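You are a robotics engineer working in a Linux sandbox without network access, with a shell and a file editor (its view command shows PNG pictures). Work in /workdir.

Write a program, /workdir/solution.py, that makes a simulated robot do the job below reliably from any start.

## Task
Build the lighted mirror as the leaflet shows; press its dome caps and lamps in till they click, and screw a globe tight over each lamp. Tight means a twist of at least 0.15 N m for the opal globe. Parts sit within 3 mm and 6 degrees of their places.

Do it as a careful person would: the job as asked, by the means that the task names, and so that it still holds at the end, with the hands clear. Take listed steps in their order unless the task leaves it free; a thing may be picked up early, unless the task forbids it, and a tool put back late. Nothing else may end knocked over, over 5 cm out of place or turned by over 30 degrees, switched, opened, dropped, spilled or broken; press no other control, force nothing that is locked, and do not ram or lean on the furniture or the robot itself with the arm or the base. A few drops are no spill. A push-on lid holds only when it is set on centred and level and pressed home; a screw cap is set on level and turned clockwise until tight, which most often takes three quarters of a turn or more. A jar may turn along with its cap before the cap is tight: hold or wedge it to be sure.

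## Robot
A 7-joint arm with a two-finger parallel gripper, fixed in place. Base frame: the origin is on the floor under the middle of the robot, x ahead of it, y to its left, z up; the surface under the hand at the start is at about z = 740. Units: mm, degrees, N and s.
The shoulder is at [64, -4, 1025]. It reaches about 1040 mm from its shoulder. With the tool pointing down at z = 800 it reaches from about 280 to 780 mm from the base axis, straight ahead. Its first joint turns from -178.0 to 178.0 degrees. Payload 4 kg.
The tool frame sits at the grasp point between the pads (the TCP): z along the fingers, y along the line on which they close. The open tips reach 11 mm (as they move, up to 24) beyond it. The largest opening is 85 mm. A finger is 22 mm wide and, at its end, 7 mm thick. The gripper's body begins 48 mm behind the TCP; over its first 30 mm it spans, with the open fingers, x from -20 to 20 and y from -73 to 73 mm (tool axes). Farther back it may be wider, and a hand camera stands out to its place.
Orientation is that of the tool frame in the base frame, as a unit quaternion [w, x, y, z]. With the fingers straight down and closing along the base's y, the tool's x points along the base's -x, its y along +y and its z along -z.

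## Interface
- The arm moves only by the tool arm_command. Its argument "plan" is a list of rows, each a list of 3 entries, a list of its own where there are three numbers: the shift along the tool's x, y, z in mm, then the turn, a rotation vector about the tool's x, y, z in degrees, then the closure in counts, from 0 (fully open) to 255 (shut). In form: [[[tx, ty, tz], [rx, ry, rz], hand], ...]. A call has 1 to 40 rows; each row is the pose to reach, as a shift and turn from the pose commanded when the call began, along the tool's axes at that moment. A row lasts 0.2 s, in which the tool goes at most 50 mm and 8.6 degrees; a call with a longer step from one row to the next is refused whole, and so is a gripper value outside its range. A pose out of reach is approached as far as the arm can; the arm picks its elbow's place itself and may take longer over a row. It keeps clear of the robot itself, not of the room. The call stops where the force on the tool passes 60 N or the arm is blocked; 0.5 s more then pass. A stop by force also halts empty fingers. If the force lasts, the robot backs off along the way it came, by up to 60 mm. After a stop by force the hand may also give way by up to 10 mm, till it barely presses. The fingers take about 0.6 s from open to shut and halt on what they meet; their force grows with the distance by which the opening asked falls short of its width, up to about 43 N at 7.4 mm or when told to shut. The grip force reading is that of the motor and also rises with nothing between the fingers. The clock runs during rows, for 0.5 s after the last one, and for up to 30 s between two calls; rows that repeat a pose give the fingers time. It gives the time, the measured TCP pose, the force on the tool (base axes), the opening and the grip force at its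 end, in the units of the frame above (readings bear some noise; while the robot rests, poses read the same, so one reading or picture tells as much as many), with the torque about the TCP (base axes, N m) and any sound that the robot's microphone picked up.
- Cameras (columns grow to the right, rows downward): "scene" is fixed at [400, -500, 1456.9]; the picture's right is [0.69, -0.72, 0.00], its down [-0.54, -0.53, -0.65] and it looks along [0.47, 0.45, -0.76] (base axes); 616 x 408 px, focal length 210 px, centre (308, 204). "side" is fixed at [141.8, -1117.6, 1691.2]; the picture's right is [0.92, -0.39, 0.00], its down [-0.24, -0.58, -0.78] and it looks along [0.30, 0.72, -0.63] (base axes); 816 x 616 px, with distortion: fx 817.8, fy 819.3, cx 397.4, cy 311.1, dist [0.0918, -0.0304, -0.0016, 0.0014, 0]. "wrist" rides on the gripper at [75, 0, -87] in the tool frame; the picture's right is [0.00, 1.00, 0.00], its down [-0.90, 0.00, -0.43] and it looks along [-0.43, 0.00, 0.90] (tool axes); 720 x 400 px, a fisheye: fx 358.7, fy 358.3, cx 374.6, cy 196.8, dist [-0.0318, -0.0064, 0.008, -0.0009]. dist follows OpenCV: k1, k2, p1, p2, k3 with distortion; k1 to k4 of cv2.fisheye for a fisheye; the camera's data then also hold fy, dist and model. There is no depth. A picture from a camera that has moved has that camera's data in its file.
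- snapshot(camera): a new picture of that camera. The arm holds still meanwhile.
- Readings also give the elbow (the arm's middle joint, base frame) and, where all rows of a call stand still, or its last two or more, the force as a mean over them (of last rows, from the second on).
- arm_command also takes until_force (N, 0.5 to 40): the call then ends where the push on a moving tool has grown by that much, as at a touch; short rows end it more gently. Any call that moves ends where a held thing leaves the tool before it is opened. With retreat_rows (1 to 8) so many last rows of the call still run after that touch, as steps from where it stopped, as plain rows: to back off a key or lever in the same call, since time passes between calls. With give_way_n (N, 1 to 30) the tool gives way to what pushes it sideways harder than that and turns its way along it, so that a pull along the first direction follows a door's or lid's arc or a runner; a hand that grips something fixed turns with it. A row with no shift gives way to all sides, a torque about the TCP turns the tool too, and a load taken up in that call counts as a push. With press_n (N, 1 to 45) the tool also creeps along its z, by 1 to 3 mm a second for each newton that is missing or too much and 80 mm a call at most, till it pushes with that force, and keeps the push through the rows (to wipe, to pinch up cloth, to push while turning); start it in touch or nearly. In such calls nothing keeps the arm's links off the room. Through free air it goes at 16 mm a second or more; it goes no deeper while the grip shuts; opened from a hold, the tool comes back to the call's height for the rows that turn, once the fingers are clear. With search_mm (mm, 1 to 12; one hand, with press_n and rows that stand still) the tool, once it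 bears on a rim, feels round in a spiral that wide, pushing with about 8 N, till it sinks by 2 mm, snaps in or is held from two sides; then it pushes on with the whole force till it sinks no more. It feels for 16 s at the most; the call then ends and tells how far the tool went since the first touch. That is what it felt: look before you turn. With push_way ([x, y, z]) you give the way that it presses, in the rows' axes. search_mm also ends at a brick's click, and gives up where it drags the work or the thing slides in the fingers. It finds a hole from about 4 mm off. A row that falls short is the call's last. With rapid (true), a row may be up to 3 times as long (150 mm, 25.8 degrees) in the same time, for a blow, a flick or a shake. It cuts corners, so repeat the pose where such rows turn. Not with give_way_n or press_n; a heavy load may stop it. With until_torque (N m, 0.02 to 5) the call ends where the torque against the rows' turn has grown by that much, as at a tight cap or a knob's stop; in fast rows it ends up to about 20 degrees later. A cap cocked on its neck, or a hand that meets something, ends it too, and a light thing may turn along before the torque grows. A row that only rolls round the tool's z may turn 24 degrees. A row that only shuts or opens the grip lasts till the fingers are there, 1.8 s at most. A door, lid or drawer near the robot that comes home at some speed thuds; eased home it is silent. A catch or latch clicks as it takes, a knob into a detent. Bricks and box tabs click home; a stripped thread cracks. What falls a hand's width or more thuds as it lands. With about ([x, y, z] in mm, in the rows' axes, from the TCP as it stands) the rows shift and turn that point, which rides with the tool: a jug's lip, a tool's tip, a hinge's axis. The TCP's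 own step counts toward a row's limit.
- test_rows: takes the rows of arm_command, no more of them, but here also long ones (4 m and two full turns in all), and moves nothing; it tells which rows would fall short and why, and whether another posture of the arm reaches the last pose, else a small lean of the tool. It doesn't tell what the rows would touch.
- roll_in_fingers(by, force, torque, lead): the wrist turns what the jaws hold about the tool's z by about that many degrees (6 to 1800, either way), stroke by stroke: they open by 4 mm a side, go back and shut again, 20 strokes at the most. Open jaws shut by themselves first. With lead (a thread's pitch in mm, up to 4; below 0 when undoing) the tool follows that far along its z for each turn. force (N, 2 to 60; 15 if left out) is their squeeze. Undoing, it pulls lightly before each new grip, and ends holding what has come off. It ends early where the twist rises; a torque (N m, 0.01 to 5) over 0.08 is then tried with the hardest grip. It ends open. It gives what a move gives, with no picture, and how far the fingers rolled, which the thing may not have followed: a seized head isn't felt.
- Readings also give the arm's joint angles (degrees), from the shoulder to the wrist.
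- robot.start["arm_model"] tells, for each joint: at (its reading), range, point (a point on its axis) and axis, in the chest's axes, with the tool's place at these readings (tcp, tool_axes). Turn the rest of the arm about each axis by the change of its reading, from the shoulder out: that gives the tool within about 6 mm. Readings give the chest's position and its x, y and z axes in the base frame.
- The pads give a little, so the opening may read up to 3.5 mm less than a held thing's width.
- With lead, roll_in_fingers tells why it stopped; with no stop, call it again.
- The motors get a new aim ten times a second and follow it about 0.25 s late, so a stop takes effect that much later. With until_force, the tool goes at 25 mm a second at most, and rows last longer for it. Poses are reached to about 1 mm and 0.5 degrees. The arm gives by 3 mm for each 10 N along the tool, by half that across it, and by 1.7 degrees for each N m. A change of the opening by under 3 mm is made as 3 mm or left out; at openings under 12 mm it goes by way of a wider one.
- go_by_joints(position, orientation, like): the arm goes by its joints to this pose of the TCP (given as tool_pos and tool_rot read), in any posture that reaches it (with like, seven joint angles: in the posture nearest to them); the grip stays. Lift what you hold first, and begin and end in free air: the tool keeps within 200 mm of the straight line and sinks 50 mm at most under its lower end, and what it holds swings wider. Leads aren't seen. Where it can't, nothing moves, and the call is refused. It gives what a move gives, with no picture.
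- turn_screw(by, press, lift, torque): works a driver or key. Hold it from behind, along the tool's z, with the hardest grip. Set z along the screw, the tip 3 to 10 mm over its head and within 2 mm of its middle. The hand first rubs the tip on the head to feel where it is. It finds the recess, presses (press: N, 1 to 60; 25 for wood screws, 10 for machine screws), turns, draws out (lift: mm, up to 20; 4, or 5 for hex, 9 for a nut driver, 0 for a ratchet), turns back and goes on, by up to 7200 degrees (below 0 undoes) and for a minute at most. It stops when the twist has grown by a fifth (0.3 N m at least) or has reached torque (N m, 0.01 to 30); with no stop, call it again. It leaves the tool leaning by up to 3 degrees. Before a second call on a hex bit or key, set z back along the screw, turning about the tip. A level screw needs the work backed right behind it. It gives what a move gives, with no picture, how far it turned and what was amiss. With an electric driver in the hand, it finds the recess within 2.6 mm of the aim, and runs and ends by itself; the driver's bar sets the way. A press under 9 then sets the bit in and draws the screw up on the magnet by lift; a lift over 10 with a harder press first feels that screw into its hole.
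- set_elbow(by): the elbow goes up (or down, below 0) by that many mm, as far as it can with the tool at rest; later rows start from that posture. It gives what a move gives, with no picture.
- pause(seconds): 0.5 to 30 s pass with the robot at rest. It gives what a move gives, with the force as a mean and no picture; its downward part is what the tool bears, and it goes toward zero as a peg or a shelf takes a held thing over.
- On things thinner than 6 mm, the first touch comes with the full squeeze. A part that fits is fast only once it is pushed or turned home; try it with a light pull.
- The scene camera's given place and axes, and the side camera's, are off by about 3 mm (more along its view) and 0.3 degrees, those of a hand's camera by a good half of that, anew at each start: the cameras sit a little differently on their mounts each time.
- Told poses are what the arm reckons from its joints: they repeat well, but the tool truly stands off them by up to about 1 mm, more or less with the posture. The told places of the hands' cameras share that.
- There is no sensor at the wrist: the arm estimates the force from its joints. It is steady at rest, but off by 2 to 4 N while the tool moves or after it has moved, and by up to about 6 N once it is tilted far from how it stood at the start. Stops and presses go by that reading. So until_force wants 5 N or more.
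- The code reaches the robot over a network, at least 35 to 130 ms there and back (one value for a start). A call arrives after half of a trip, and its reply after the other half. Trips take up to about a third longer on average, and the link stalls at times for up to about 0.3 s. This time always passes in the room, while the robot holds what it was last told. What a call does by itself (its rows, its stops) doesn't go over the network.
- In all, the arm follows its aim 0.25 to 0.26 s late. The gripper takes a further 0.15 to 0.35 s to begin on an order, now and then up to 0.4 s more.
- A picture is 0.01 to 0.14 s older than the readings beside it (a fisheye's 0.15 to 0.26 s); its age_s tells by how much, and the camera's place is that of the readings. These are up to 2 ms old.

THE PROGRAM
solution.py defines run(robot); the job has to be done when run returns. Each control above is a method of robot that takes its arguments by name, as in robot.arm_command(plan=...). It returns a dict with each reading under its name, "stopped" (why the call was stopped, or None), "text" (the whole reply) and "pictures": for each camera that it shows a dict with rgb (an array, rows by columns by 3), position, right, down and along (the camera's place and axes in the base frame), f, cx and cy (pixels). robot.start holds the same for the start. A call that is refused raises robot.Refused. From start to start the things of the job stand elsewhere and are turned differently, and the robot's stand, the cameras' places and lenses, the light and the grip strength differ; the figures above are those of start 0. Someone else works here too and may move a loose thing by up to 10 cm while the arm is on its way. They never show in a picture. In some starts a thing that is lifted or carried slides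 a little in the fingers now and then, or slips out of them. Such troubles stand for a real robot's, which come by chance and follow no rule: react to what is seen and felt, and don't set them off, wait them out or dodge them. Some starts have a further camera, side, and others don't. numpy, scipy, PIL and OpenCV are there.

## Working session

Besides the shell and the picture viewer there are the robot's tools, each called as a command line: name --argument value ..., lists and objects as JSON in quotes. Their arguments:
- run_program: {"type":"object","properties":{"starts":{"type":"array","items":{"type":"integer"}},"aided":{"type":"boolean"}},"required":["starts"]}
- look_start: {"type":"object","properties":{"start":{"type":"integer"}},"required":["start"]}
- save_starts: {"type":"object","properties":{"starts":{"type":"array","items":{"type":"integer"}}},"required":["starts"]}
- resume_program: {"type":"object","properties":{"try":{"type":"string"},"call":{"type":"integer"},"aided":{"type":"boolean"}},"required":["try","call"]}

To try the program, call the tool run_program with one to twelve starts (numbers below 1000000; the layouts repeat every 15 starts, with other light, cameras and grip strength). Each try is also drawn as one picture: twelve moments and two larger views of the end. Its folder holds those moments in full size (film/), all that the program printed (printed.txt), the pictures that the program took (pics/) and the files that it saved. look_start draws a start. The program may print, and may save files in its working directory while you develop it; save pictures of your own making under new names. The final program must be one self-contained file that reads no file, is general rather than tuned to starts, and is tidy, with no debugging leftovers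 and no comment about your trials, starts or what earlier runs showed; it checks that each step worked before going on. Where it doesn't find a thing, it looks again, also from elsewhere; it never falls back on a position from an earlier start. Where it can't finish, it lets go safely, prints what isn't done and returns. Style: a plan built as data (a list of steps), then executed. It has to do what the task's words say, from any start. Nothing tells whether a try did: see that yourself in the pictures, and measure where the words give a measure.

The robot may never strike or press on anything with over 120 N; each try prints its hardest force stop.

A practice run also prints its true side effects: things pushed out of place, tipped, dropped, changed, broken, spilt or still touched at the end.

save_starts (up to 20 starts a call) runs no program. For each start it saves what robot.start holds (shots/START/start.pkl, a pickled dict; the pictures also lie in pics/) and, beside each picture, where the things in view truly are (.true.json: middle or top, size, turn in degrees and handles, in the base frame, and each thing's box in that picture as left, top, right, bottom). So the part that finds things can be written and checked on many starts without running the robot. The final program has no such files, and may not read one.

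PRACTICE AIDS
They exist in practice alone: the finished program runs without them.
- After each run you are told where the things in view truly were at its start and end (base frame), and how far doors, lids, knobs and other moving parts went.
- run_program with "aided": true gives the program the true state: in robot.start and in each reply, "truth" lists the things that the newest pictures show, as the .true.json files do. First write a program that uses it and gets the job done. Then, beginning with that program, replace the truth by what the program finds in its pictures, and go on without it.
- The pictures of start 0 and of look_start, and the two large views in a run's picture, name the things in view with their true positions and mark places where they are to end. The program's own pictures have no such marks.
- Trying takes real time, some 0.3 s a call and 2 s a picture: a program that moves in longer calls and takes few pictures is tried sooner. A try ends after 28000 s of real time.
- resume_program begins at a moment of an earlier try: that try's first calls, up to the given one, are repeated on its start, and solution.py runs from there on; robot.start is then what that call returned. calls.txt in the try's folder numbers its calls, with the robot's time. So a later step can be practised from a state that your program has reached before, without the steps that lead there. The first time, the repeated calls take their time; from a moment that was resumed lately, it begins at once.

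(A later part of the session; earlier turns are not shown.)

```bash
cd /workdir && cat src/25_fitting.py src/30_things.py
```

```text
# ---------------------------------------------------------------- fitting shapes to pictures

RED, BLUE = 0, 2


@dataclass
class Edged:
    """A convex piece whose outline shows as a step in one colour: inside brighter (1), darker (-1) or either (0)."""
    points: np.ndarray
    channel: int
    sign: int
    straight: bool = True
    of_hand: bool = False


def outline(view, points, straight):
    """Points on the outline of a convex body under the camera, and its outward direction in the picture."""
    rays = points - view.eye
    corners = points[cv2.convexHull((rays[:, :2] / -rays[:, 2:]).astype(np.float32), returnPoints=False)[:, 0]]
    sides = np.roll(corners, -1, 0) - corners
    lengths = np.linalg.norm(sides, axis=1)
    spacing = norm(rays.mean(0)) / 150
    counts = np.maximum(1, np.round(lengths / spacing).astype(int)) if straight else (lengths < 5).astype(int)
    side = np.repeat(np.arange(len(corners)), counts)
    share = np.concatenate([(np.arange(n) + 0.5) / max(n, 1) for n in counts])
    marks = corners[side] + sides[side] * share[:, None]
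    along = view.project(marks + 0.01 * sides[side]) - view.project(marks)
    return marks, along[:, ::-1] * [-1, 1] / (np.linalg.norm(along, axis=1, keepdims=True) + 1e-12)


def find_edges(view, piece, pose, reach):
    """Looks across the outline for its step. Gives the marks that found one, where, their normals, and how many looked."""
    marks, normals = outline(view, apply(pose, piece.points), piece.straight)
    offsets = np.arange(-reach - 2, reach + 2.1, 0.5)
    pixels = view.project(marks)[:, None] + offsets[:, None] * normals[:, None]
    seen = (sample(view.clear, pixels).min(1) > 0) | piece.of_hand
    profile = sample(view.rgb[..., piece.channel].astype(np.float32), pixels)
    step = -ndimage.gaussian_filter1d(profile, 1.6, order=1) / (np.median(profile, 1, keepdims=True) + 20)
    step = step * piece.sign if piece.sign else np.abs(step)
    best = (step * (1 - 0.4 * (offsets / offsets[-1]) ** 2))[:, 2:-2].argmax(1) + 2
    before, peak, after = (step[np.arange(len(marks)), best + i] for i in (-1, 0, 1))
    good = seen & (peak > 0.018) & (peak >= before) & (peak >= after)
    offset = offsets[best] + 0.25 * (after - before) / np.maximum(2 * peak - before - after, 1e-9)
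    found = view.project(marks) + offset[:, None] * normals
    return apply(inverse(pose), marks[good]), found[good], normals[good], int(seen.sum())


def fit_edges(views, pieces, guess, slack, reaches=(6, 3, 2)):
    """The pose that lays the pieces' outlines on the pictures, and the share of outline that then fits.

    slack tells how far the thing may be from the guess, along and about its own axes.
    """
    six = np.zeros(6)
    for reach in reaches:
        edges = []
        for view in views:
            marks, found, normals, looked = zip(*(find_edges(view, p, guess @ nudge(six), reach) for p in pieces))
            edges.append((view, np.concatenate(marks), np.concatenate(found), np.concatenate(normals), sum(looked)))

        def misses(values):
            pose = guess @ nudge(values)
            return np.concatenate([((view.project(apply(pose, marks)) - found) * normals).sum(1)
                                   for view, marks, found, normals, _ in edges])

        def costs(values):
            miss = misses(values)
            return np.concatenate([miss / np.sqrt(1 + (3 * miss / reach) ** 2), values / slack])

        six = least_squares(costs, six, x_scale=slack, max_nfev=12).x
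    return guess @ nudge(six), np.sum(np.abs(misses(six)) < 1) / max(sum(e[4] for e in edges), 60)


def calibrate(views):
    """Corrects the camera's place on the hand from where the pads appear."""
    slack, offsets = np.array([3, 3, 3, 0.02, 0.02, 0.02]), []
    for view in views:
        pieces = [Edged(pad, RED, -1, of_hand=True) for pad in pads(view.width)]
        pose, fit = max((fit_edges([view], pieces, view.tool @ shift(0, 0, z), slack, (10, 6, 3, 2, 1))
                         for z in (-4, 0, 4)), key=lambda result: result[1])
        if fit > 0.42:
            offsets.append((inverse(pose) @ view.tool)[:3, 3])
    if not offsets:
        raise Trouble("the camera does not show the fingers")
    views[0].camera.mount = shift(*np.median(offsets, 0)) @ views[0].camera.mount


@dataclass
class Painted:
    """A small thing as it looks: convex pieces in one tint, with flat marks (corners, normal) in yellow."""
    pieces: list
    tint: tuple
    marks: list = ()
    shiny: bool = False


class Patch:
    """The piece of a picture round a point, to be compared with drawings of a small thing."""

    FINE = 4

    def __init__(self, view, shape, point, radius):
        self.view, self.shape = view, shape
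        half = math.ceil(radius * view.camera.focal[0] / norm(point - view.eye))
        self.size = 2 * half
        self.corner = np.round(view.project(point)) - half
        pixels = np.dstack(np.meshgrid(np.arange(self.size), np.arange(self.size))) + self.corner
        self.clear = sample(view.clear, pixels)[..., None].astype(np.float32)
        self.tint = sample(view.tint, pixels)
        if shape.shiny:
            self.tint[(sample(view.rgb[..., RED], pixels) > 225) | (self.tint[..., 1] < shape.tint[1])] = shape.tint
        # What is unlike the wood may be another thing, so leaving it uncovered costs only so much.
        strength = np.linalg.norm(self.tint, axis=-1, keepdims=True)
        self.behind = self.tint * np.maximum(1 - 0.15 / (strength + 1e-6), 0)

    def draw(self, pose):
        """How much of each pixel the thing covers, and how much its marks do."""
        def fill(points, value):
            pixels = ((self.view.project(apply(pose, points)) - self.corner + 0.5) * self.FINE - 0.5) * 16
            cv2.fillConvexPoly(canvas, cv2.convexHull(np.round(pixels).astype(np.int32)), value, shift=4)

        canvas = np.zeros((self.size * self.FINE, self.size * self.FINE, 2), np.uint8)
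        eye = apply(inverse(pose), self.view.eye)
        for piece in self.shape.pieces:
            fill(piece, (255, 0))
        for corners, normal in self.shape.marks:
            if np.dot(eye - corners[0], normal) > 0:
                fill(corners, (255, 255))
        cover = cv2.resize(canvas, (self.size, self.size), interpolation=cv2.INTER_AREA).astype(np.float32) / 255
        cover = cv2.GaussianBlur(cover, (0, 0), 0.9)
        return cover[..., :1], cover[..., 1:]

    def surroundings(self, pose):
        """The tint behind the thing, carried in from just outside its outline."""
        hidden = ndimage.binary_dilation(self.draw(pose)[0][..., 0] > 0.3, iterations=4) | (self.clear[..., 0] == 0)
        nearest = ndimage.distance_transform_edt(hidden, return_distances=False, return_indices=True)
        return self.tint[nearest[0], nearest[1]]

    def misses(self, pose, blur):
        cover, marks = self.draw(pose)
        drawn = (1 - cover) * self.behind + (cover - marks) * np.float32(self.shape.tint) + marks * np.float32(YELLOW)
        return cv2.GaussianBlur((drawn - self.tint) * self.clear, (0, 0), blur).ravel()

    def likeness(self, pose):
        """The share of the drawing that the picture bears out, less the share of its border that looks the same."""
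        cover, clear = self.draw(pose)[0][..., 0], self.clear[..., 0] > 0
        inside = clear & (cover > 0.8)
        border = clear & (cover < 0.02) & ndimage.binary_dilation(cover > 0.02, iterations=3)
        limit = 0.07 + 0.25 * abs(self.shape.tint[1])
        fits = np.linalg.norm(self.misses(pose, 0.7).reshape(self.size, self.size, 2), axis=-1) < limit
        same = np.linalg.norm(self.tint - self.shape.tint, axis=-1) < limit
        return (fits & inside).sum() / max(inside.sum(), 40) - 0.6 * (same & border).sum() / max(border.sum(), 1)


def misfit(patches, pose, blur):
    return sum(float(np.sum(patch.misses(pose, blur) ** 2)) for patch in patches)


def fit_drawing(patches, guess, axes, slack, blurs):
    """The pose at which the drawings match the patches best; one step is taken at each blur.

    slack tells how far the thing may be from the guess, along and about the given axes.
    """
    six, slack, inner = np.zeros(6), np.asarray(slack, float), inverse(axes) @ guess
    free = np.flatnonzero(slack)
    for blur in blurs:
        def misses(values):
            return np.concatenate([patch.misses(axes @ nudge(values) @ inner, blur) for patch in patches])

        steps = np.array([0.3, 0.3, 0.3, 1.5, 1.5, 2.5]) * max(1, blur / 1.5)
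        slopes = np.column_stack([(misses(six + step) - misses(six - step)) / (2 * step.sum())
                                  for step in np.diag(steps)[free]])
        pull = 0.3 / slack[free] ** 2
        six[free] -= np.linalg.solve(slopes.T @ slopes + np.diag(pull), slopes.T @ misses(six) + pull * six[free])
    return axes @ nudge(six) @ inner
# ---------------------------------------------------------------- the things of the job

FRAME_BODY = Edged(np.vstack([slab(np.subtract(FRAME_HALF, inset), z) for inset, z in
                              ((4, 0), (1.2, 1.2), (0, 4), (0, 18), (1.2, 20.8), (4, FRAME_TOP))]), BLUE, 1)
FRAME_PANEL = Edged(slab(PANEL_HALF, FRAME_TOP), BLUE, -1)
FRAME_RINGS = [Edged(turned_shape((16.1, FRAME_TOP), (16.1, 24.2), (8, SOCKET_TOP), count=48) + (*at, 0), BLUE, -1,
                     straight=False) for at in SOCKETS]
PANE_GLASS = Edged(slab(PANE_HALF, 0, PANE_THICK), RED, 0)
PANE_BOSS = turned_shape((BOSS_RADIUS, 0), (BOSS_RADIUS, BOSS_TOP)) + (BOSS_AT, 0, 0)
PANE_POINTS = dotted([PANE_GLASS.points], 8)
BOARD_EDGE = Edged(slab(BOARD_HALF, BOARD_TOP), RED, 1)
RACK_BODY = Edged(slab(RACK_HALF, BOARD_TOP, RACK_TOP), BLUE, 1)


@dataclass(eq=False)
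class Kind:
    """A kind of small part. Its axes: z from the middle of its foot toward its top."""
    name: str
    look: Painted
    middle: float       # height of its middle over the foot
    radius: float       # of a ball round the middle that holds it
    contacts: np.ndarray  # where pads can bear on it from the side
    rests: tuple        # tilts at which it lies still, the handiest first
    pitches: tuple      # range of the hand's pitch in which it can be put in
    spins: int          # in how many ways round it goes in
    entry: float        # how far above its seat it first meets the pin or socket
    hover: float        # how far above its seat it is clear to move sideways
    give: tuple         # how far gripping may move it, along and about its axes (y is the line of closing)
    slide: tuple        # and how far carrying may

    @cached_property
    def points(self):
        return np.vstack(self.look.pieces)

    def lying(self, centre, heading, tilt):
        """The pose with the middle at centre and the top leaning away from heading."""
        return flat_pose(*centre, heading) @ rot_y(-tilt) @ shift(0, 0, -self.middle)


def on_axis(low, high):
    return np.array([(0, 0, z) for z in np.linspace(low, high, 17)])


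CAP = Kind("dome cap",
           Painted([turned_shape((7.9, 0), (7.9, 5), (7.5, 9), (6, 11.5), (3.5, 13.2), (1, 14))], GOLD, shiny=True),
           middle=7.0, radius=11.0, contacts=on_axis(1, 9), rests=(0, 90, 180), pitches=(-16, 16), spins=24,
           entry=8.0, hover=22.0, give=(2, 1, 1.5, 0, 0, 0), slide=(1, 0.5, 3, 0, 0, 0))
LAMP = Kind("capsule lamp",
            Painted([turned_shape((7.12, 10), (7.12, 29.6), (5, 31.7)), box((-6.05, 6.05), (-2.7, 2.7), (0, 10))], WHITE,
                    [(apply(rot_z(a), box((7.12,), (-1.63, 1.63), (z - 1.86, z + 1.86))), rot_z(a)[:3, 0])
                     for a in range(0, 360, 60) for z in (14.6, 20.1, 25.6)]),
            middle=17.0, radius=18.0, contacts=on_axis(12, 29), rests=(90,), pitches=(-46, 61), spins=2,
            entry=8.0, hover=24.0, give=(1.2, 1, 3, 0, 5, 30), slide=(1, 0.5, 3, 0, 5, 10))
GLOBE = Kind("opal globe",
             Painted([turned_shape(*[(21.5 * math.sin(a), 24.5 + 21.5 * math.cos(a))
                                     for a in np.radians(np.arange(0, 141, 10))], count=36),
                      turned_shape((12.5, 0), (12.5, 9))], WHITE),
             middle=24.5, radius=27.5, contacts=box((-5, 0, 5), (-5, 0, 5), (18.5, 24.5, 30.5)), rests=(0, 67),
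             pitches=(-3, 3), spins=24, entry=7.0, hover=46.0, give=(3, 1, 3, 0, 0, 0),
             slide=(1, 0.5, 3, 0, 0, 0))


@dataclass(eq=False)
class Part:
    kind: Kind
    pose: np.ndarray
    likeness: float = 1.0

    @property
    def centre(self):
        return apply(self.pose, (0, 0, self.kind.middle))

    @property
    def points(self):
        return apply(self.pose, self.kind.points)

    @property
    def bulk(self):
        """Flat-topped bodies that cover it. Low parts count as higher, so that no finger is planned onto one."""
        if self.kind is not GLOBE:
            return [self.points + 6 * UP]
        return [np.vstack([self.points[:, :2].T, np.full(len(self.points), self.centre[2] + 10)]).T] + [
            turned_shape(ring) + self.centre for ring in ((19.5, 16), (15, 22))]

    @property
    def tilt(self):
        return angle_between(self.pose[:3, 2], UP)

    def axes(self, side=None):
        """Axes at the middle with z along the part, and y toward side or else level."""
        z = self.pose[:3, 2]
        if side is None:
            side = np.cross(UP, z) if abs(z[2]) < 0.99 else self.pose[:3, 1]
        x = np.cross(side, z) / norm(np.cross(side, z))
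        axes = shift(*self.centre)
        axes[:3, :3] = np.column_stack([x, np.cross(z, x), z])
        return axes

    def overlaps(self, other):
        return norm(self.centre - other.centre) < 0.36 * (self.kind.radius + other.kind.radius)


def hole_evidence(views, pose):
    """Over 0 where a cap's dark hole shows at the foot of this pose, below 0 where it should and doesn't."""
    evidence = 0
    for view in views:
        if angle_between(view.eye - pose[:3, 3], -pose[:3, 2]) < 60:
            hole, face = (view.at(view.rgb[..., RED], apply(pose, turned_shape((r, 0)))) for r in (1.0, 5.3))
            evidence += 1 if np.median(hole) < 0.65 * np.percentile(face, 30) else -1
    return np.sign(evidence)


def refine(view, part, side, slack):
    """Fits a part whose pose is nearly known; slack is along and about part.axes(side)."""
    kind, axes = part.kind, part.axes(side)
    patch = Patch(view, kind.look, part.centre, kind.radius + 10)
    rolls = (0, -20, 20, -40, 40) if kind is LAMP else (0,)
    pose = min((fit_drawing([patch], part.pose @ rot_z(roll), axes, slack, (4, 3, 2, 1.2, 0.8)) for roll in rolls),
               key=lambda pose: misfit([patch], pose, 0.7) + 0.002 * norm(turn_of(inverse(pose) @ part.pose)))
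    patch.behind = patch.surroundings(pose)
    pose = fit_drawing([patch], pose, Part(kind, pose).axes(side), np.minimum(slack, (1, 1, 1, 2, 2, 5)), (1.2, 0.8))
    return Part(kind, pose, patch.likeness(pose))


def measure(kind, views, centre):
    """Finds how a part lies near centre by trying the ways in which it can."""
    patches = [Patch(view, kind.look, centre, kind.radius + 12) for view in views]

    def best(poses, count, blur):
        return sorted(poses, key=lambda pose: misfit(patches, pose, blur))[:count]

    def fitted(pose, blurs):
        lies = abs(pose[2, 2]) < 0.9
        slack = 4, 6, 6, 20 * lies, (6 if kind is LAMP else 0) * lies, 30 * (kind is LAMP)
        return fit_drawing(patches, pose, Part(kind, pose).axes(), slack, blurs)

    def cost(pose):
        bias = 0.3 ** hole_evidence(views, pose) if kind is CAP else 1
        return misfit(patches, pose, 0.7) * bias * (1 if pose[2, 2] > 0.9 else 1.3 if kind is CAP else 1.1)

    poses = []
    for tilt in kind.rests:
        if poses:
            centre = Part(kind, poses[0]).centre
        slides = (-8, 0, 8) if kind is LAMP else (0,)
        guesses = [kind.lying(centre, heading, tilt) @ shift(0, 0, slide)
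                   for heading in (range(0, 360, 20) if tilt % 180 else [0]) for slide in slides]
        poses += [fitted(pose, (4, 4, 3, 2, 1.5)) for pose in best(guesses, 3, 1.5 if poses else 4)]
    if kind is LAMP:
        poses = best([pose @ flip @ rot_z(roll) for pose in poses for roll in range(0, 180, 15)
                      for flip in (np.eye(4), shift(0, 0, 41) @ rot_x(180))], 4, 1.5)
    pose = min((fitted(pose, (2, 1.2, 0.7, 0.7)) for pose in poses), key=cost)
    return Part(kind, pose, float(np.mean([patch.likeness(pose) for patch in patches])))
```

```bash
cd /workdir && cat src/35_table.py
```

```text
# ---------------------------------------------------------------- the table seen from above

def nearness(tints, tint, radius):
    """1 where tints are this tint, falling to 0 beyond radius."""
    return np.clip(1.5 - np.linalg.norm(tints[..., :2] - np.float32(tint), axis=-1) / radius, 0, 1)


def whiteness(tints):
    return nearness(tints, WHITE, 0.12) * np.clip((tints[..., 2] - 0.55) / 0.2, 0, 1)


def woodness(tints):
    return nearness(tints, (0, 0), 0.1) * (tints[..., 2] > 0)


def disc(radius):
    return (np.hypot(*np.mgrid[-radius:radius + 1, -radius:radius + 1]) <= radius + 0.3).astype(np.uint8)


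class Chart:
    """A grid laid on the table."""

    def __init__(self, origin, xs, ys, cell):
        self.origin, self.low, self.cell = origin, np.array([xs[0], ys[0]]), cell
        self.to_local = inverse(origin)
        self.level = origin[2, 3]
        xy = np.dstack(np.meshgrid(np.arange(*xs, cell), np.arange(*ys, cell), indexing="ij"))
        self.shape = xy.shape[:2]
        self.ground = apply(origin, np.dstack([xy, np.zeros(self.shape)]))

    def cells(self, points):
        return (apply(self.to_local, points)[..., :2] - self.low) / self.cell

    def at(self, layer, points):
        cells = np.clip(np.rint(self.cells(points)).astype(int), 0, np.subtract(self.shape, 1))
        return layer[cells[..., 0], cells[..., 1]]

    def footprint(self, points, margin=0):
        mask = np.zeros(self.shape, np.uint8)
        corners = np.round(self.cells(points)[:, ::-1] * 16).astype(np.int32)
        cv2.fillConvexPoly(mask, cv2.convexHull(corners), 1, shift=4)
        return (cv2.dilate(mask, disc(round(margin / self.cell))) if margin else mask) > 0

    def mosaic(self, views, heights):
        """Tint and light at these heights over each cell, mostly from the steepest views; 0 where none shows it."""
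        points = self.ground + UP * np.asarray(heights)[..., None]
        total, weights = 0, 0
        for view in views:
            pixels, rays = view.project(points), view.eye - points
            weight = np.maximum(rays[..., 2] / np.linalg.norm(rays, axis=-1), 0) ** 12 * sample(view.clear, pixels)
            total = total + sample(np.dstack([view.tint, view.light]), pixels) * weight[..., None]
            weights = weights + weight
        return (total / np.where(weights > 1e-5, weights, np.inf)[..., None]).astype(np.float32)

    def find_box(self, inside, outside, half, yaws, band=20, rim=10):
        """The box best filled by one layer along its edge and by another round it: its pose and a score up to 1."""
        def mean(layer, kernel):
            return cv2.filter2D(layer.astype(np.float32), -1, kernel / kernel.sum(), borderType=cv2.BORDER_CONSTANT)

        reach = math.ceil((math.hypot(*half) + rim) / self.cell)
        x, y = np.mgrid[-reach:reach + 1, -reach:reach + 1] * self.cell
        found = []
        for yaw in yaws:
            cos, sin = math.cos(math.radians(yaw)), math.sin(math.radians(yaw))
            out = np.maximum(np.abs(x * cos + y * sin) - half[0], np.abs(y * cos - x * sin) - half[1])
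            score = mean(inside, (out < 0) & (out > -band)) + mean(outside, (out > 0) & (out < rim)) - 1
            found.append((float(score.max()), yaw, np.unravel_index(score.argmax(), self.shape)))
        score, yaw, cell = max(found)
        return flat_pose(*self.ground[cell], bearing(self.origin[:3, 0]) + yaw), score

    def blobs(self, layer, radius, count):
        """The places where layer best shows a lone spot of this radius."""
        inner = cv2.GaussianBlur(layer.astype(np.float32), (0, 0), 0.6 * radius / self.cell)
        score = inner - 0.7 * cv2.GaussianBlur(inner, (0, 0), 1.5 * radius / self.cell)
        peaks = np.argwhere((score >= cv2.dilate(score, disc(round(radius / self.cell)))) & (score > 0.17))
        return sorted(map(tuple, peaks), key=lambda cell: -score[cell])[:count]


def levelled(pose, z=None):
    return flat_pose(*pose[:2, 3], pose[2, 3] if z is None else z, bearing(pose[:3, 0]))


def nearest_views(views, point, count):
    return sorted((v for v in views if v.at(v.clear, [point])[0]), key=lambda v: norm(v.eye - point))[:count]


def spot_frame(views, shoulder):
    """Roughly where the frame lies, with x away from the robot; None if the pictures do not show it."""
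    chart = Chart(shift(0, 0, TABLE_GUESS), (-100, 1100), (-900, 900), 4.0)
    pink = nearness(chart.mosaic(views, FRAME_TOP), PINK, 0.12)
    pose, score = chart.find_box(pink, 1 - pink, FRAME_HALF, range(-90, 90, 3), band=25, rim=14)
    if score < 0.45:
        return None
    return pose if np.dot(pose[:3, 0], pose[:3, 3] - shoulder) > 0 else pose @ rot_z(180)


class Table:
    """What is where on the table."""

    def __init__(self, frame):
        self.chart = Chart(levelled(frame), (-420, 480), (-740, 740), 2.0)
        self.frame = frame
        self.pane = self.board = self.rack = self.leaflet = self.inland = None
        self.pane_home = False
        self.loose, self.seated = [], {}
        self.clutter = np.zeros(self.chart.shape, np.float32)

    # -- heights

    def heap(self, bodies):
        """A chart of the heights of convex bodies, each taken as high as its top."""
        heights = np.zeros(self.chart.shape, np.float32)
        for body in bodies:
            covered = self.chart.footprint(body)
            heights[covered] = np.maximum(heights[covered], body[:, 2].max() - self.chart.level)
        return heights

    def flat_things(self):
        things = [(self.frame, slab(FRAME_HALF, FRAME_TOP)), (self.pane, PANE_GLASS.points),
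                  (self.board, BOARD_EDGE.points), (self.rack, BOARD_EDGE.points + (RACK_TO_TRAY, 0, 0))]
        return [apply(pose, points) for pose, points in things if pose is not None]

    def fittings(self):
        things = [(self.pane, PANE_BOSS), (self.rack, RACK_BODY.points),
                  (self.frame, box((-118, -102), (-24, 24), (40,)))]
        things += [(self.frame, turned_shape((radius, top)) + (*at, 0))
                   for at in SOCKETS for radius, top in ((16.1, 24.2), (9.5, SOCKET_TOP))]
        things += [(self.rack, turned_shape((8.5, 14.5)) + (RACK_TO_TRAY + x, y, 0)) for x, y in PEGS]
        return [apply(pose, points) for pose, points in things if pose is not None]

    def floor(self):
        return self.heap(self.flat_things())

    def seated_parts(self):
        return [Part(kind, self.frame @ pose) for (kind, _), pose in self.seated.items()]

    def relief(self, but=None):
        """The heights of everything but one part."""
        parts = [body for part in self.loose + self.seated_parts() if part is not but for body in part.bulk]
        return Relief(self.chart, np.maximum(self.heap(self.flat_things() + self.fittings() + parts), self.clutter))

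    def grounded(self, part):
        """The part's pose with a small error in height taken out, so that it rests on what is under it."""
        gap = (part.points[:, 2] - self.chart.level - self.chart.at(self.floor(), part.points)).min()
        return raised(part.pose, -np.clip(gap, -2, 4))

    def move_frame(self, frame):
        self.frame = levelled(frame, self.chart.level)
        if self.pane_home:
            self.pane = self.frame @ shift(0, 0, FRAME_TOP)

    def leaflet_bodies(self):
        """Points on the leaflet's foot plate and on the sheet that leans back from its front."""
        if self.leaflet is None:
            return []
        depth, width = LEAFLET_HALF
        across, front = np.linspace(-width, width, 9), self.leaflet @ shift(-depth, 0, 0)
        return [apply(front, box(np.linspace(0, 2 * depth, 9), across, (0,))),
                apply(front @ rot_y(LEAFLET_LEAN), box((0,), across, np.linspace(0, LEAFLET_LENGTH, 9)))]

    # -- reading the pictures

    def fit_frame(self, views, slack=(5, 5, 3, 0.4, 0.4, 2), reaches=(8, 4, 2, 2), held=()):
        """The frame's pose in these pictures, and the share of its outline that fits."""
        covers = [part.points for part in self.seated_parts()] + list(held)
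        pieces = [FRAME_BODY] + FRAME_RINGS + ([] if self.pane_home else [FRAME_PANEL])
        return fit_edges([view.without(covers) for view in views], pieces, self.frame, np.array(slack), reaches)

    def read(self, views, wanted):
        """Finds everything anew in pictures of the whole table; wanted tells how many parts of each kind lie loose."""
        chart = self.chart
        wood, high = woodness(chart.mosaic(views, 0)), chart.mosaic(views, 20)
        top = self.find_top(wood)
        self.read_frame(views, high)
        free = top & ~chart.footprint(apply(self.frame, slab(FRAME_HALF, 0)), 2)
        if self.leaflet is None:
            pose, score = chart.find_box((1 - wood) * free, wood, (50, LEAFLET_HALF[1]), range(-12, 13), band=50)
            self.leaflet = pose @ shift(LEAFLET_HALF[0] - 50, 0, 0) if score > 0.3 else None
        views = [view.without(self.leaflet_bodies()) for view in views]
        stand = self.leaflet_heights()
        self.read_pane_and_rack(views, high, top & (stand == 0))
        floor = self.floor()
        near = chart.mosaic(views, floor + 7)
        cloth = cv2.morphologyEx((top & (near[..., 0] < -0.27)).astype(np.uint8), cv2.MORPH_OPEN, disc(2)) > 0
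        walls = ndimage.maximum_filter1d(top, 61, axis=0, origin=-30) == 0     # none on the robot's side
        self.inland = cv2.erode(top.astype(np.uint8), disc(35)) > 0
        self.clutter = np.maximum.reduce([stand, 45.0 * cloth, 600.0 * walls]).astype(np.float32)
        self.loose = []
        free = (cv2.erode(top.astype(np.uint8), disc(8)) > 0) & (near[..., 2] > 0) & (self.clutter == 0)
        free &= cv2.dilate(self.heap(self.fittings() + ([] if self.pane_home else self.flat_things()[1:2])), disc(1)) < 16
        self.read_parts(views, wanted, floor, free, near)
        for part in self.loose:
            free &= ~chart.footprint(part.points, 10)
        odd = free & (cv2.dilate(floor, disc(4)) < 12) & (nearness(near, (0, 0), 0.16) < 0.3)
        odd = cv2.morphologyEx(odd.astype(np.uint8), cv2.MORPH_OPEN, disc(2))
        self.clutter = np.maximum(self.clutter, odd * (floor + 22))

    @staticmethod
    def find_top(wood):
        labels, _ = ndimage.label(cv2.morphologyEx((wood > 0.5).astype(np.uint8), cv2.MORPH_OPEN, disc(4)))
        sizes = np.bincount(labels.ravel())
        cells = np.argwhere((labels > 0) & (sizes[labels] > 0.15 * sizes[1:].max()))
        return cv2.fillConvexPoly(np.zeros(wood.shape, np.uint8), cv2.convexHull(cells[:, ::-1].copy()), 1) > 0

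    def leaflet_heights(self):
        if self.leaflet is None:
            return np.zeros(self.chart.shape)
        x, y, _ = np.moveaxis(apply(inverse(self.leaflet), self.chart.ground), -1, 0)
        lean = math.radians(LEAFLET_LEAN)
        heights = np.clip((x + LEAFLET_HALF[0]) / math.tan(lean) + 5, 5, LEAFLET_LENGTH * math.cos(lean) + 5)
        return heights * ((np.abs(x) < LEAFLET_HALF[0] + 2) & (np.abs(y) < LEAFLET_HALF[1]))

    def read_frame(self, views, tints):
        pink = nearness(tints, PINK, 0.12)
        rough, score = self.chart.find_box(pink, 1 - pink, FRAME_HALF, range(-40, 41, 2), band=25)
        if score < 0.4:
            raise Trouble("the frame is not in sight")
        near = nearest_views(views, rough[:3, 3], 3)
        switch = box((-110,), (-16, -12, 12, 16), (FRAME_TOP,))
        self.frame = min((rough, rough @ rot_z(180)),
                         key=lambda pose: np.mean([v.at(v.rgb[..., RED], apply(pose, switch)) for v in near]))
        self.move_frame(self.fit_frame(near)[0])

    def read_pane_and_rack(self, views, tints, region):
        chart = self.chart
        if not self.pane_home:
            plain = np.maximum(woodness(tints), nearness(tints, PINK, 0.07))
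            grey = (1 - plain) * (tints[..., 0] > -0.27) * region
            rough, score = chart.find_box(grey, plain, PANE_HALF, range(-90, 90, 3), band=40)
            if score < 0.4:
                raise Trouble("the pane is not in sight")
            self.pane = self.fit_pane(nearest_views(views, rough[:3, 3], 3), raised(rough, 16), (8, 8, 8, 1, 1, 3))[0]
        if self.board is None:
            near = nearest_views(views, self.pane[:3, 3], 2)
            guesses = [levelled(self.pane, chart.level) @ shift(x, y, 0) for x in (-16, 0, 16) for y in range(-48, 49, 16)]
            pose, fit = max((fit_edges(near, [BOARD_EDGE], guess, np.array([9, 9, 0.3, 0.05, 0.05, 3]), (9, 4, 2))
                             for guess in guesses), key=lambda result: result[1])
            self.board = levelled(pose, chart.level) if fit > 0.3 else None
        rough, score = chart.find_box(whiteness(tints) * region, woodness(tints), RACK_HALF, range(-30, 31, 2))
        if score > 0.35:
            pose, _ = fit_edges(nearest_views(views, rough[:3, 3], 3),
                                [RACK_BODY, Edged(BOARD_EDGE.points + (RACK_TO_TRAY, 0, 0), RED, 1)], rough,
                                np.array([4, 4, 0.5, 0.05, 0.05, 2]), (5, 3, 2))
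            self.rack = levelled(pose, chart.level)

    @staticmethod
    def fit_pane(views, guess, slack, reaches=(9, 5, 3, 2)):
        return fit_edges(views, [PANE_GLASS], guess, np.array(slack), reaches)

    def read_parts(self, views, wanted, floor, free, near):
        """Tries the spots in each kind's colour, big parts first, and keeps those that look most like that kind."""
        chart = self.chart
        white = cv2.morphologyEx(whiteness(near), cv2.MORPH_CLOSE, disc(2))
        layers = [(GLOBE, whiteness(chart.mosaic(views, floor + 24)), 20), (LAMP, white, 9),
                  (CAP, np.clip(-near[..., 1] / 0.3, 0, 1), 8)]
        for kind, layer, radius in layers:
            relief, found = self.relief(), []
            for part in self.loose + self.seated_parts():
                free = free & ~chart.footprint(part.points, 4)
            for cell in chart.blobs(layer * free, radius, 3 * wanted[kind]):
                centre = chart.ground[cell] + UP * (floor[cell] + (24 if kind is GLOBE else 7))
                near_views = nearest_views([v for v in views if relief.shows(v.eye, centre)], centre, 3)
                if near_views and sum(part.likeness > 0.7 for part in found) < wanted[kind]:
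                    part = measure(kind, self.uncluttered(near_views, centre), centre)
                    if part.likeness > 0.35 and norm(part.centre - centre) < kind.radius:
                        found.append(part)
                        found = [p for p in found if not any(p.overlaps(q) and p.likeness < q.likeness for q in found)]
            self.loose += sorted(found, key=lambda part: -part.likeness)[:wanted[kind]]

    def uncluttered(self, views, centre):
        """The views without the pale things that might be taken for a piece of the part at centre."""
        bodies = self.leaflet_bodies() + [part.points for part in self.loose + self.seated_parts()
                                          if part.kind is GLOBE and norm(part.centre - centre) > 22]
        if self.rack is not None:
            bodies.append(apply(self.rack, dotted([RACK_BODY.points], 12)))
        return [view.without(bodies) for view in views]


class Relief:
    """The heights of things on the table, to keep the hand clear of them."""

    def __init__(self, chart, heights):
        self.chart, self.heights = chart, heights + np.float32(chart.level)
        self.grown = {0: self.heights}

    def at(self, points, margin=0):
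        """The height of the highest thing within margin of each point."""
        cells = round(margin / self.chart.cell)
        if cells not in self.grown:
            self.grown[cells] = cv2.dilate(self.heights, disc(cells))
        return self.chart.at(self.grown[cells], points)

    def shows(self, eye, point):
        """Whether nothing stands between the eye and a small thing."""
        ray = point + (eye - point) * np.linspace(0.03, 1, 80)[:, None]
        return bool(np.all(ray[:, 2] > self.at(ray) - 3))

    def lack(self, poses, points, margin):
        """By how much each pose would have to rise for these points of it to clear everything."""
        placed = np.einsum("nij,kj->nki", poses[:, :3, :3], points) + poses[:, None, :3, 3]
        return (self.at(placed, margin) - placed[..., 2]).max(1)

    def hand_lack(self, poses, width, margin):
        tips, rest = hand_points(round(width))
        return np.maximum(self.lack(poses, tips, margin), self.lack(poses, rest, margin + 4) + 3)
```

```bash
cd /workdir && cat src/50_arm.py src/55_planner.py
```

```text
# ---------------------------------------------------------------- the arm

SHUT = 255


def closure_for(width):
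    return int(round(np.clip((85.0 - width) * 3.0, 0, SHUT)))


class Arm:
    """Moves the tool to poses in the base frame. Rows count from the commanded pose, so that is tracked."""

    def __init__(self, robot):
        self.robot = robot
        self.state = robot.start
        self.aim = self.pose
        self.aim_samples = 1
        self.clicks = 0
        self.closure = closure_for(self.width)
        self.camera = Camera(robot.start["pictures"]["wrist"], self.pose)
        self.shoulder = np.add(robot.start["chest position"], robot.start["arm_model"]["point"][0]) * [1, 1, 0]
        self.shoulder[2] = robot.start["chest position"][2]

    @property
    def pose(self):
        w, x, y, z = self.state["tool_rot"]
        pose = shift(*self.state["tool_pos"])
        pose[:3, :3] = Rotation.from_quat([x, y, z, w]).as_matrix()
        return pose

    @property
    def width(self):
        return self.state["width"]

    @property
    def stopped(self):
        return self.state["stopped"] or ""

    @property
    def joints(self):
        return self.state["joint angles"]

    def look(self):
        picture = self.robot.snapshot(camera="wrist")["pictures"]["wrist"]
        return View(self.camera, picture["rgb"], self.pose, self.width)

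    def aimed(self, point, distance, heading, pitch):
        """The pose at which the camera looks straight at a point."""
        turn = hand_turn(heading, pitch)
        return shift(*(point - apply(turn @ self.camera.mount, (0, 0, distance)))) @ turn

    # -- reach

    def wrist_of(self, pose):
        return pose[..., :3, 3] - WRIST_TO_TCP * pose[..., :3, 2] - self.shoulder

    def strain(self, poses):
        """How near poses come to the arm's limits: 0 is easy, over 1 is out of reach."""
        wrist = self.wrist_of(poses)
        span = np.linalg.norm(wrist, axis=-1, keepdims=True)
        along = wrist / span
        across = UP - along * along[..., 2:]
        across /= np.linalg.norm(across, axis=-1, keepdims=True)
        foot = np.clip((UPPER_ARM ** 2 - FOREARM ** 2 + span ** 2) / (2 * span), -UPPER_ARM, UPPER_ARM)
        forearm = wrist - along * foot - across * np.sqrt(UPPER_ARM ** 2 - foot ** 2)
        forearm /= np.linalg.norm(forearm, axis=-1, keepdims=True)
        x, y, z = (poses[..., :3, i] for i in range(3))
        bend = np.degrees(np.arccos(np.clip((forearm * z).sum(-1), -1, 1)))
        sideways = np.cross(across, along)
        hinge = np.cross(forearm, z) + 0.3 * sideways
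        roll = np.degrees(np.arctan2((hinge * x).sum(-1), -(hinge * y).sum(-1)))
        twist = np.degrees(np.arccos(np.clip((hinge * sideways).sum(-1) / np.linalg.norm(hinge, axis=-1), -1, 1)))
        heading = np.degrees(np.arctan2(x[..., 1] + y[..., 0], x[..., 0] - y[..., 1])
                             - np.arctan2(wrist[..., 1], wrist[..., 0]))
        span = span[..., 0]
        return np.maximum.reduce([(span - 620) / (FULL_SPAN - 620), (400 - span) / 90, (bend - 80) / 25, (np.abs(roll) - 105) / 45,
                                  (np.abs(wrap(heading)) - 120) / 45, (twist - 70) / 40, np.zeros_like(span)])

    def eased(self, pose, span=FULL_SPAN):
        """The pose, leant about the TCP as little as brings the wrist within span of the shoulder."""
        for _ in range(3):
            wrist = self.wrist_of(pose)
            axis = np.cross(pose[:3, 2], wrist) / norm(wrist)
            if norm(wrist) > span and norm(axis) > 0.3:
                lean = math.degrees((norm(wrist) - span) / WRIST_TO_TCP) / norm(axis) ** 2
                pose = turned_at(pose, rot(axis * lean), pose[:3, 3])
        return pose

    def path(self, start, goal, step=45.0, turn=8.0):
        """Poses from start to goal; the hand turns the way round that its last joint allows."""
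        (lean0, heading0), (lean1, heading1) = lean_and_heading(start), lean_and_heading(goal)
        side0, side1 = bearing(self.wrist_of(start)), bearing(self.wrist_of(goal))
        roll0 = wrap(heading0 - side0)
        if abs(roll0) > 150 and abs(self.joints[6]) > 100:
            roll0 = self.joints[6] + wrap(roll0 - self.joints[6])
        spin = wrap(heading1 - heading0)
        if abs(spin) > 10:
            spin = wrap(heading1 - side1) + side1 - roll0 - side0
        way = goal[:3, 3] - start[:3, 3]
        count = max(1, math.ceil(norm(way) / step), math.ceil(math.hypot(norm(lean1 - lean0), spin) / turn))
        while True:
            poses = [self.eased(shift(*(start[:3, 3] + way * t)) @ rot(lean0 + (lean1 - lean0) * t)
                                @ hand_turn(heading0 + spin * t)) for t in np.arange(count + 1) / count]
            if max(norm(turn_of(a.T @ b)) for a, b in zip(poses, poses[1:])) <= turn + 0.01:
                return poses[1:]
            count += 1

    # -- moves

    def rows(self, rows, **options):
        """One call of arm_command; rows are (shift, turn) pairs."""
        plan = [[[float(v) for v in way], [float(v) for v in turn], self.closure] for way, turn in rows]
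        self.state = self.robot.arm_command(plan=plan, **options)
        self.clicks += any(line.startswith("heard") and ("snap" in line or "click" in line)
                           for line in self.state["text"].splitlines())
        way, turn = rows[-1]
        if "on the row's line" in self.state["text"] and norm(way) > 1 and norm(turn) < 2:
            share = np.dot(way, (inverse(self.aim) @ self.pose)[:3, 3]) / np.dot(way, way)
            self.aim, self.aim_samples = self.aim @ nudge(share * np.concatenate(rows[-1])), min(self.aim_samples, 2)
        elif self.stopped or "press_n" in options:
            self.aim, self.aim_samples = self.pose, 0
        else:
            self.aim = self.aim @ nudge(np.concatenate(rows[-1]))

    def _learn_aim(self):
        """In free air the tool stands at the commanded pose but for friction, which averages out."""
        miss = inverse(self.aim) @ self.pose
        if norm(miss[:3, 3]) > 2.5 or norm(turn_of(miss)) > 1.5:
            self.aim_samples = 0
        self.aim_samples += 1
        self.aim = self.aim @ nudge(np.concatenate([miss[:3, 3], turn_of(miss)]) * max(1 / self.aim_samples, 0.2))

    def follow(self, poses, rest=2, **options):
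        """Goes through poses in as few calls as will do; returns False where a call was stopped."""
        poses = list(poses) + [poses[-1]] * rest
        while poses:
            rows, base = [], inverse(self.aim)
            for pose in poses[:40]:
                local = base @ pose
                way, turn = local[:3, 3], turn_of(local)
                last_way, last_turn = rows[-1] if rows else (np.zeros(3), np.zeros(3))
                if rows and (norm(turn - last_turn) > 8.5 or norm(way - last_way) > 49.5):
                    break
                rows.append((way, turn))
            self.rows(rows, **options)
            if self.stopped:
                return False
            poses = poses[len(rows):]
        return True

    def move(self, *goals, step=40.0):
        """Straight moves through free air, easing round the corners."""
        poses = [self.aim]
        for goal in goals:
            poses += self.path(poses[-1], goal, step, 7.5)
            poses.append(poses[-1])
        if not self.follow(poses[1:], rest=1):
            raise Trouble(f"the arm {self.stopped}")
        miss = inverse(self.aim) @ self.pose
        self._learn_aim()
        if norm(miss[:3, 3]) > 8 or norm(turn_of(miss)) > 4:
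            raise Trouble("the arm fell short of a pose")

    def rise(self, by, step=15.0):
        self.move(raised(self.aim, by), step=step)

    def lower(self, goal, beyond, force=7.0, gently=7.0):
        """Sinks to goal, or up to so far beyond, until it touches. Gives the height over goal at which it ended."""
        near = raised(goal, min(gently, self.aim[2, 3] - goal[2, 3]))
        poses = self.path(self.aim, near, 5.0) + self.path(near, raised(goal, -beyond), 1.3)
        if not self.follow(poses, rest=1, until_force=force) and "as was asked" not in self.stopped:
            raise Trouble(f"the arm {self.stopped}")
        return self.pose[2, 3] - goal[2, 3]

    def press(self, force):
        """Pushes straight down, from a touch, until the push has grown by force."""
        self.lower(self.aim, 0.3 * force + 12, force)

    def search(self, force, width):
        """Feels for a hole under what the hand holds."""
        self.stay(10, press_n=force, search_mm=width, push_way=(-self.aim[2, :3]).tolist())

    def roll(self, angle):
        """Turns the hand about its own axis."""
        turns = np.linspace(0, angle, math.ceil(abs(angle) / 20) + 1)[1:]
        self.rows([(np.zeros(3), turn * UP) for turn in [*turns, angle]])
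        if self.stopped:
            raise Trouble(f"the arm {self.stopped}")

    def go_by_joints(self, goal):
        """Goes to a pose in the plain posture, elbow up."""
        side = bearing(self.wrist_of(goal))
        x, y, z, w = Rotation.from_matrix(goal[:3, :3]).as_quat()
        like = [side, 20.0, 0.0, 90.0, 0.0, 60.0, wrap(lean_and_heading(goal)[1] - side)]
        self.state = self.robot.go_by_joints(position=goal[:3, 3].tolist(), orientation=[w, x, y, z], like=like)
        self.aim, self.aim_samples = (self.pose, 0) if self.stopped else (goal, 2)

    def stay(self, rows=1, **options):
        self.rows([(np.zeros(3), np.zeros(3))] * rows, **options)

    def open(self, width):
        self.closure = closure_for(width)
        self.stay()

    def shut(self):
        self.closure = SHUT
        self.stay()
# ---------------------------------------------------------------- choosing grasps, places and ways

STAGING_COST = 3.0      # of putting a part down to take it anew
CORE = box((-3, 0, 3), (-3, 0, 3), (-3, 0, 3))


@dataclass
class Hold:
    """A thing in the hand: its pose in the tool's axes, its points there, and its width between the pads."""
    kind: Kind
    pose: np.ndarray
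    width: float

    @property
    def points(self):
        return apply(self.pose, PANE_POINTS if self.kind is None else self.kind.points[::3])

    @property
    def square(self):
        """Whether the pads bear on its sides, so that pitching the hand tilts it."""
        return abs(self.pose[1, 2]) < 0.15

    @property
    def pitch(self):
        """The hand's pitch at which it stands upright."""
        return math.degrees(math.atan2(self.pose[0, 2], -self.pose[2, 2]))

    @property
    def ready(self):
        return self.square and self.kind.pitches[0] <= self.pitch <= self.kind.pitches[1]

    def best_rest(self, pitch_now):
        """The number of the handiest rest in which it can be put down, and the hand's pitch for that."""
        if self.square:
            for number, tilt in enumerate(self.kind.rests):
                pitch = min(wrap(self.pitch + tilt), wrap(self.pitch - tilt), key=lambda p: abs(p - 8))
                if PITCHES[0] - 3 <= pitch <= PITCHES[-1] + 3:
                    return number, pitch
        return len(self.kind.rests) - 1, pitch_now

    def drop(self, pitch):
        """How far it hangs over the table when the finger tips touch."""
        turn, tips = hand_turn(0, pitch), box((-PAD_HALF, PAD_HALF), (0,), (tip_of(self.width),))
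        return max(0.0, apply(turn, self.points)[:, 2].min() - apply(turn, tips)[:, 2].min())


@dataclass
class Choice:
    """A pose for the tool, with what goes with it."""
    cost: float
    tool: np.ndarray = None
    opening: float = None
    hold: Hold = None
    place: tuple = None


NO_CHOICE = Choice(math.inf)


class Planner:
    def __init__(self, arm, table):
        self.arm, self.table = arm, table
        self.random = np.random.default_rng(0)
        self.whim = 0.0     # grows after a failure, so that the next choice is another

    def effort(self, poses):
        """The cost of poses for the arm."""
        strain = self.arm.strain(poses)
        return np.where(strain > 1.02, np.inf, 1.5 * strain ** 3) + self.whim * self.random.random(np.shape(strain))

    def viewpoints(self, centre, relief):
        """Two poses from which the camera sees a point closely, from different sides."""
        side = bearing(centre - self.arm.shoulder)
        options = list(itertools.product((190, 260), (0, -40, 40, -80, 80), (0, 15, 30, 45, 60), (0, -45, 45, -90, 90)))
        poses = np.array([self.arm.aimed(centre, distance, side + turn, pitch) @ shift(-25, across, 0)
                          for distance, turn, pitch, across in options])
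        eyes = (poses @ self.arm.camera.mount)[:, :3, 3]
        costs = self.effort(poses) + [abs(angle_between(eye - centre, UP) - 30) / 25 + distance / 90 + abs(turn) / 200
                                      + 5 * (not relief.shows(eye, centre))
                                      for eye, (distance, turn, _, _) in zip(eyes, options)]
        costs[relief.hand_lack(poses, 85, 12) > -15] = np.inf
        first = costs.argmin()
        costs += [abs(angle_between(eye - centre, eyes[first] - centre) - 55) / 20
                  + norm(turn_of(pose.T @ poses[first])) / 100 for eye, pose in zip(eyes, poses)]
        if np.isinf(costs.min()):
            raise Trouble("no way to look at a part")
        return poses[first], poses[costs.argmin()]

    # -- grasps

    def grasp(self, part, relief, to_use=True):
        """The best way to take a part: to put it in, or else to put it down so that it then can be."""
        kind, options = part.kind, []
        if part.tilt < 10 or part.tilt > 170:
            headings = range(0, 360, 15)
        else:
            headings = bearing(part.pose[:3, 2]) + np.arange(0, 360, 30 if kind is GLOBE else 90)
        for heading, pitch in itertools.product(headings, PITCHES):
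            turn = hand_turn(heading, pitch)
            hold = Hold(kind, turn.T @ part.pose, np.ptp(part.points @ turn[:3, 1]))
            cost = self.effort(shift(*part.centre + 8 * UP - 15 * turn[:3, 2]) @ turn) + 1.5 * (not hold.square)
            if hold.ready and to_use:
                cost += abs(hold.pitch + 30 * (kind is LAMP)) / (150 if kind is LAMP else 30)
            else:
                cost += STAGING_COST * (1 + hold.best_rest(pitch)[0]) + abs(pitch) / 200
            options.append((float(cost), heading, pitch, hold))
        best = NO_CHOICE
        for cost, heading, pitch, hold in sorted(options, key=lambda option: option[0]):
            if cost >= best.cost:
                break
            choice = self.fit_fingers(part, heading, pitch, hold, relief, hold.ready and to_use)
            choice.cost += cost
            if choice.cost < best.cost and hold.ready and to_use:
                choice.cost += min(self.seating(choice.hold, relief).cost, STAGING_COST + 1)
            best = min(best, choice, key=lambda c: c.cost)
        return best

    def fit_fingers(self, part, heading, pitch, hold, relief, ready):
        """Tries the fingers at some places along a part, each as low as the things round it allow."""
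        kind, turn, width = part.kind, hand_turn(heading, pitch), hold.width
        ahead, side, tip = rot_z(heading)[:3, 0], turn[:3, 1], tip_of(width)
        sin, cos = math.sin(math.radians(pitch)), math.cos(math.radians(pitch))
        contacts = apply(part.pose, kind.contacts) if hold.square or kind is GLOBE else part.centre + CORE
        middle, spread = contacts.mean(0), part.points @ side
        middle = middle + side * ((spread.min() + spread.max()) / 2 - middle @ side)
        offsets = np.arange(-12, 12.1, 3 if kind is GLOBE else 1.5)
        poses = np.array([shift(*(middle + ahead * (11 * sin + offset) - 13 * cos * UP - tip * turn[:3, 2])) @ turn
                          for offset in offsets])

        def grip_at(lifts):
            local = (contacts - (poses[:, :3, 3] + lifts[:, None] * UP)[:, None]) @ turn[:3, :3]
            depth = np.minimum(PAD_HALF - np.abs(local[..., 0]), tip - local[..., 2])
            return np.clip(depth, 0, 1).mean(1), np.clip(depth / 4, 0, 1).mean(1)

        least = 0.9 if kind is GLOBE else 0.4 if hold.square else 0.6
        shut = relief.lack(poses, hand_points(round(width))[0], 0)
        best = Choice(math.inf)
        for gap, penalty in ((18, 0.0), (10, 0.2), (5, 0.6)):
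            lifts, safe_lifts = (np.maximum(np.maximum(relief.hand_lack(poses, width + gap, margin) + 0.5, shut) + 0.8, 0)
                                 for margin in (2, 6))
            share, firm = grip_at(lifts)
            costs = np.where(share < least, np.inf, penalty + 1.5 * (1 - firm) + 2 * (share - grip_at(safe_lifts)[0]))
            for i in np.argsort(costs):
                if costs[i] >= best.cost:
                    break
                tool = raised(poses[i], lifts[i])
                held = Hold(kind, inverse(tool) @ part.pose, width)
                cost = costs[i] + (0 if ready else (held.drop(held.best_rest(pitch)[1]) / 4) ** 2)
                if cost < best.cost:
                    best = Choice(cost, tool, width + gap, held)
        return best

    def seating(self, hold, relief):
        """The best free pin or socket for a held part, and the way round to put it in."""
        kind = hold.kind
        places = [at for at in (PINS if kind is CAP else SOCKETS) if (kind, at) not in self.table.seated]
        options = list(itertools.product(places, 90 + np.arange(kind.spins) * 360 / kind.spins))
        to_tool = inverse(hold.pose)
        poses = np.array([self.table.frame @ flat_pose(*at, SEAT_HEIGHT, spin) @ to_tool for at, spin in options])
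        costs = self.effort(poses)
        costs += 0.25 * np.array([places.index(at) for at, _ in options]) - min(costs.min(), 1) * (kind is GLOBE)
        best = NO_CHOICE
        for i in np.argsort(costs):
            if costs[i] >= best.cost:
                break
            tight, wide = (relief.hand_lack(poses[i:i + 1], hold.width + 9, margin)[0] for margin in (0, 4))
            cost = costs[i] + 0.8 * (wide > 0.5)
            if tight < (0.5 if kind is CAP else -1.5) and cost < best.cost:
                best = Choice(cost, poses[i], place=options[i])
        return best

    def resting_place(self, hold, to_use, away_from):
        """Where to put a held part down, so that it can be taken again in a better way."""
        table, chart, kind = self.table, self.table.chart, hold.kind
        relief = table.relief()
        spots = chart.ground[10::20, 10::20].reshape(-1, 3)
        spots = spots[chart.at(table.inland, spots)]
        lowest = chart.at(cv2.erode(relief.heights, disc(22)), spots)
        flat = (relief.at(spots, 44) < lowest + 1) & (lowest < chart.level + 12)
        spots = np.column_stack([spots[:, :2], lowest])[flat]
        costs = (np.abs(np.linalg.norm((spots - self.arm.shoulder)[:, :2], axis=1) - 480) / 150
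                 + np.linalg.norm(spots - away_from, axis=1) / 1500
                 + np.linalg.norm(spots - table.frame[:3, 3], axis=1) / 300 + (relief.at(spots, 90) - spots[:, 2]) / 60
                 + 3 * (np.linalg.norm(spots - away_from, axis=1) < 100) * (not to_use)
                 + self.whim * self.random.random(len(spots)))
        pitch = hold.best_rest(math.degrees(math.asin(self.arm.aim[2, 0])))[1]
        best = NO_CHOICE
        for i in np.argsort(costs)[:4]:
            for heading in range(0, 360, 30):
                turn = hand_turn(heading, pitch)
                points = apply(turn, hold.points)
                tool = shift(*(spots[i] - [*points[:, :2].mean(0), points[:, 2].min()])) @ turn
                lying, tool = Part(kind, tool @ hold.pose), raised(tool, hold.drop(pitch))
                cost = costs[i] + self.effort(tool)
                if cost < best.cost and relief.hand_lack(tool[None], hold.width + 14, 8)[0] < 1.5:
                    cost += min(self.grasp(lying, relief).cost, 20) if to_use else 0
                    best = min(best, Choice(cost, tool, hold=Hold(kind, inverse(tool) @ lying.pose, hold.width)),
                               key=lambda c: c.cost)
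        if best is NO_CHOICE:
            raise Trouble("no free place on the table")
        return best

    # -- ways

    def route(self, goal, hold):
        """Corners of a way to goal: up, across at a height that clears everything, and down."""
        arm, relief, start = self.arm, self.table.relief(), self.arm.aim
        middle = (start[:3, 3] + goal[:3, 3]) / 2
        hub = apply(self.table.frame, (-90, apply(inverse(self.table.frame), middle)[1], 130))
        vias = [[shift(*point) @ hand_turn(bearing(point - arm.shoulder) + turn, pitch)]
                for point in (middle, hub) for turn, pitch in ((0, 10), (-70, 0), (70, 0))]
        width, found = max(arm.width, 85 - arm.closure / 3), []
        for via in [[]] + vias:
            stops = [start] + via + [goal]
            poses = np.array([start] + [p for a, b in zip(stops, stops[1:]) for p in arm.path(a, b, 14.0)])
            lack = relief.hand_lack(poses, width, 8)
            if hold is not None:
                lack = np.maximum(lack, relief.lack(poses, hold.points, 8))
            if lack.max() > -12:
                level = (poses[:, 2, 3] + lack).max() + 18
                poses[:, 2, 3] = np.maximum(poses[:, 2, 3], level)
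                stops = [start] + [raised(stop, max(level - stop[2, 3], 0)) for stop in stops] + [goal]
            strain = arm.strain(np.array([arm.eased(pose, FULL_SPAN - 10) for pose in poses[::2]]))
            length = sum(norm(a[:3, 3] - b[:3, 3]) for a, b in zip(stops, stops[1:]))
            excess = max(strain.max() - max(strain[0], strain[-1], 0.95), 0)
            found.append((length + 60 * len(via) + 1500 * excess, stops))
            if not via and excess == 0 and length < norm(start[:3, 3] - goal[:3, 3]) + 160:
                break
        stops = min(found, key=lambda option: option[0])[1]
        corners = [b for a, b in zip(stops, stops[1:-1]) if not np.allclose(a, b) and not np.allclose(b, goal)]
        return [arm.eased(corner, FULL_SPAN - 10) for corner in corners] + [goal]
```

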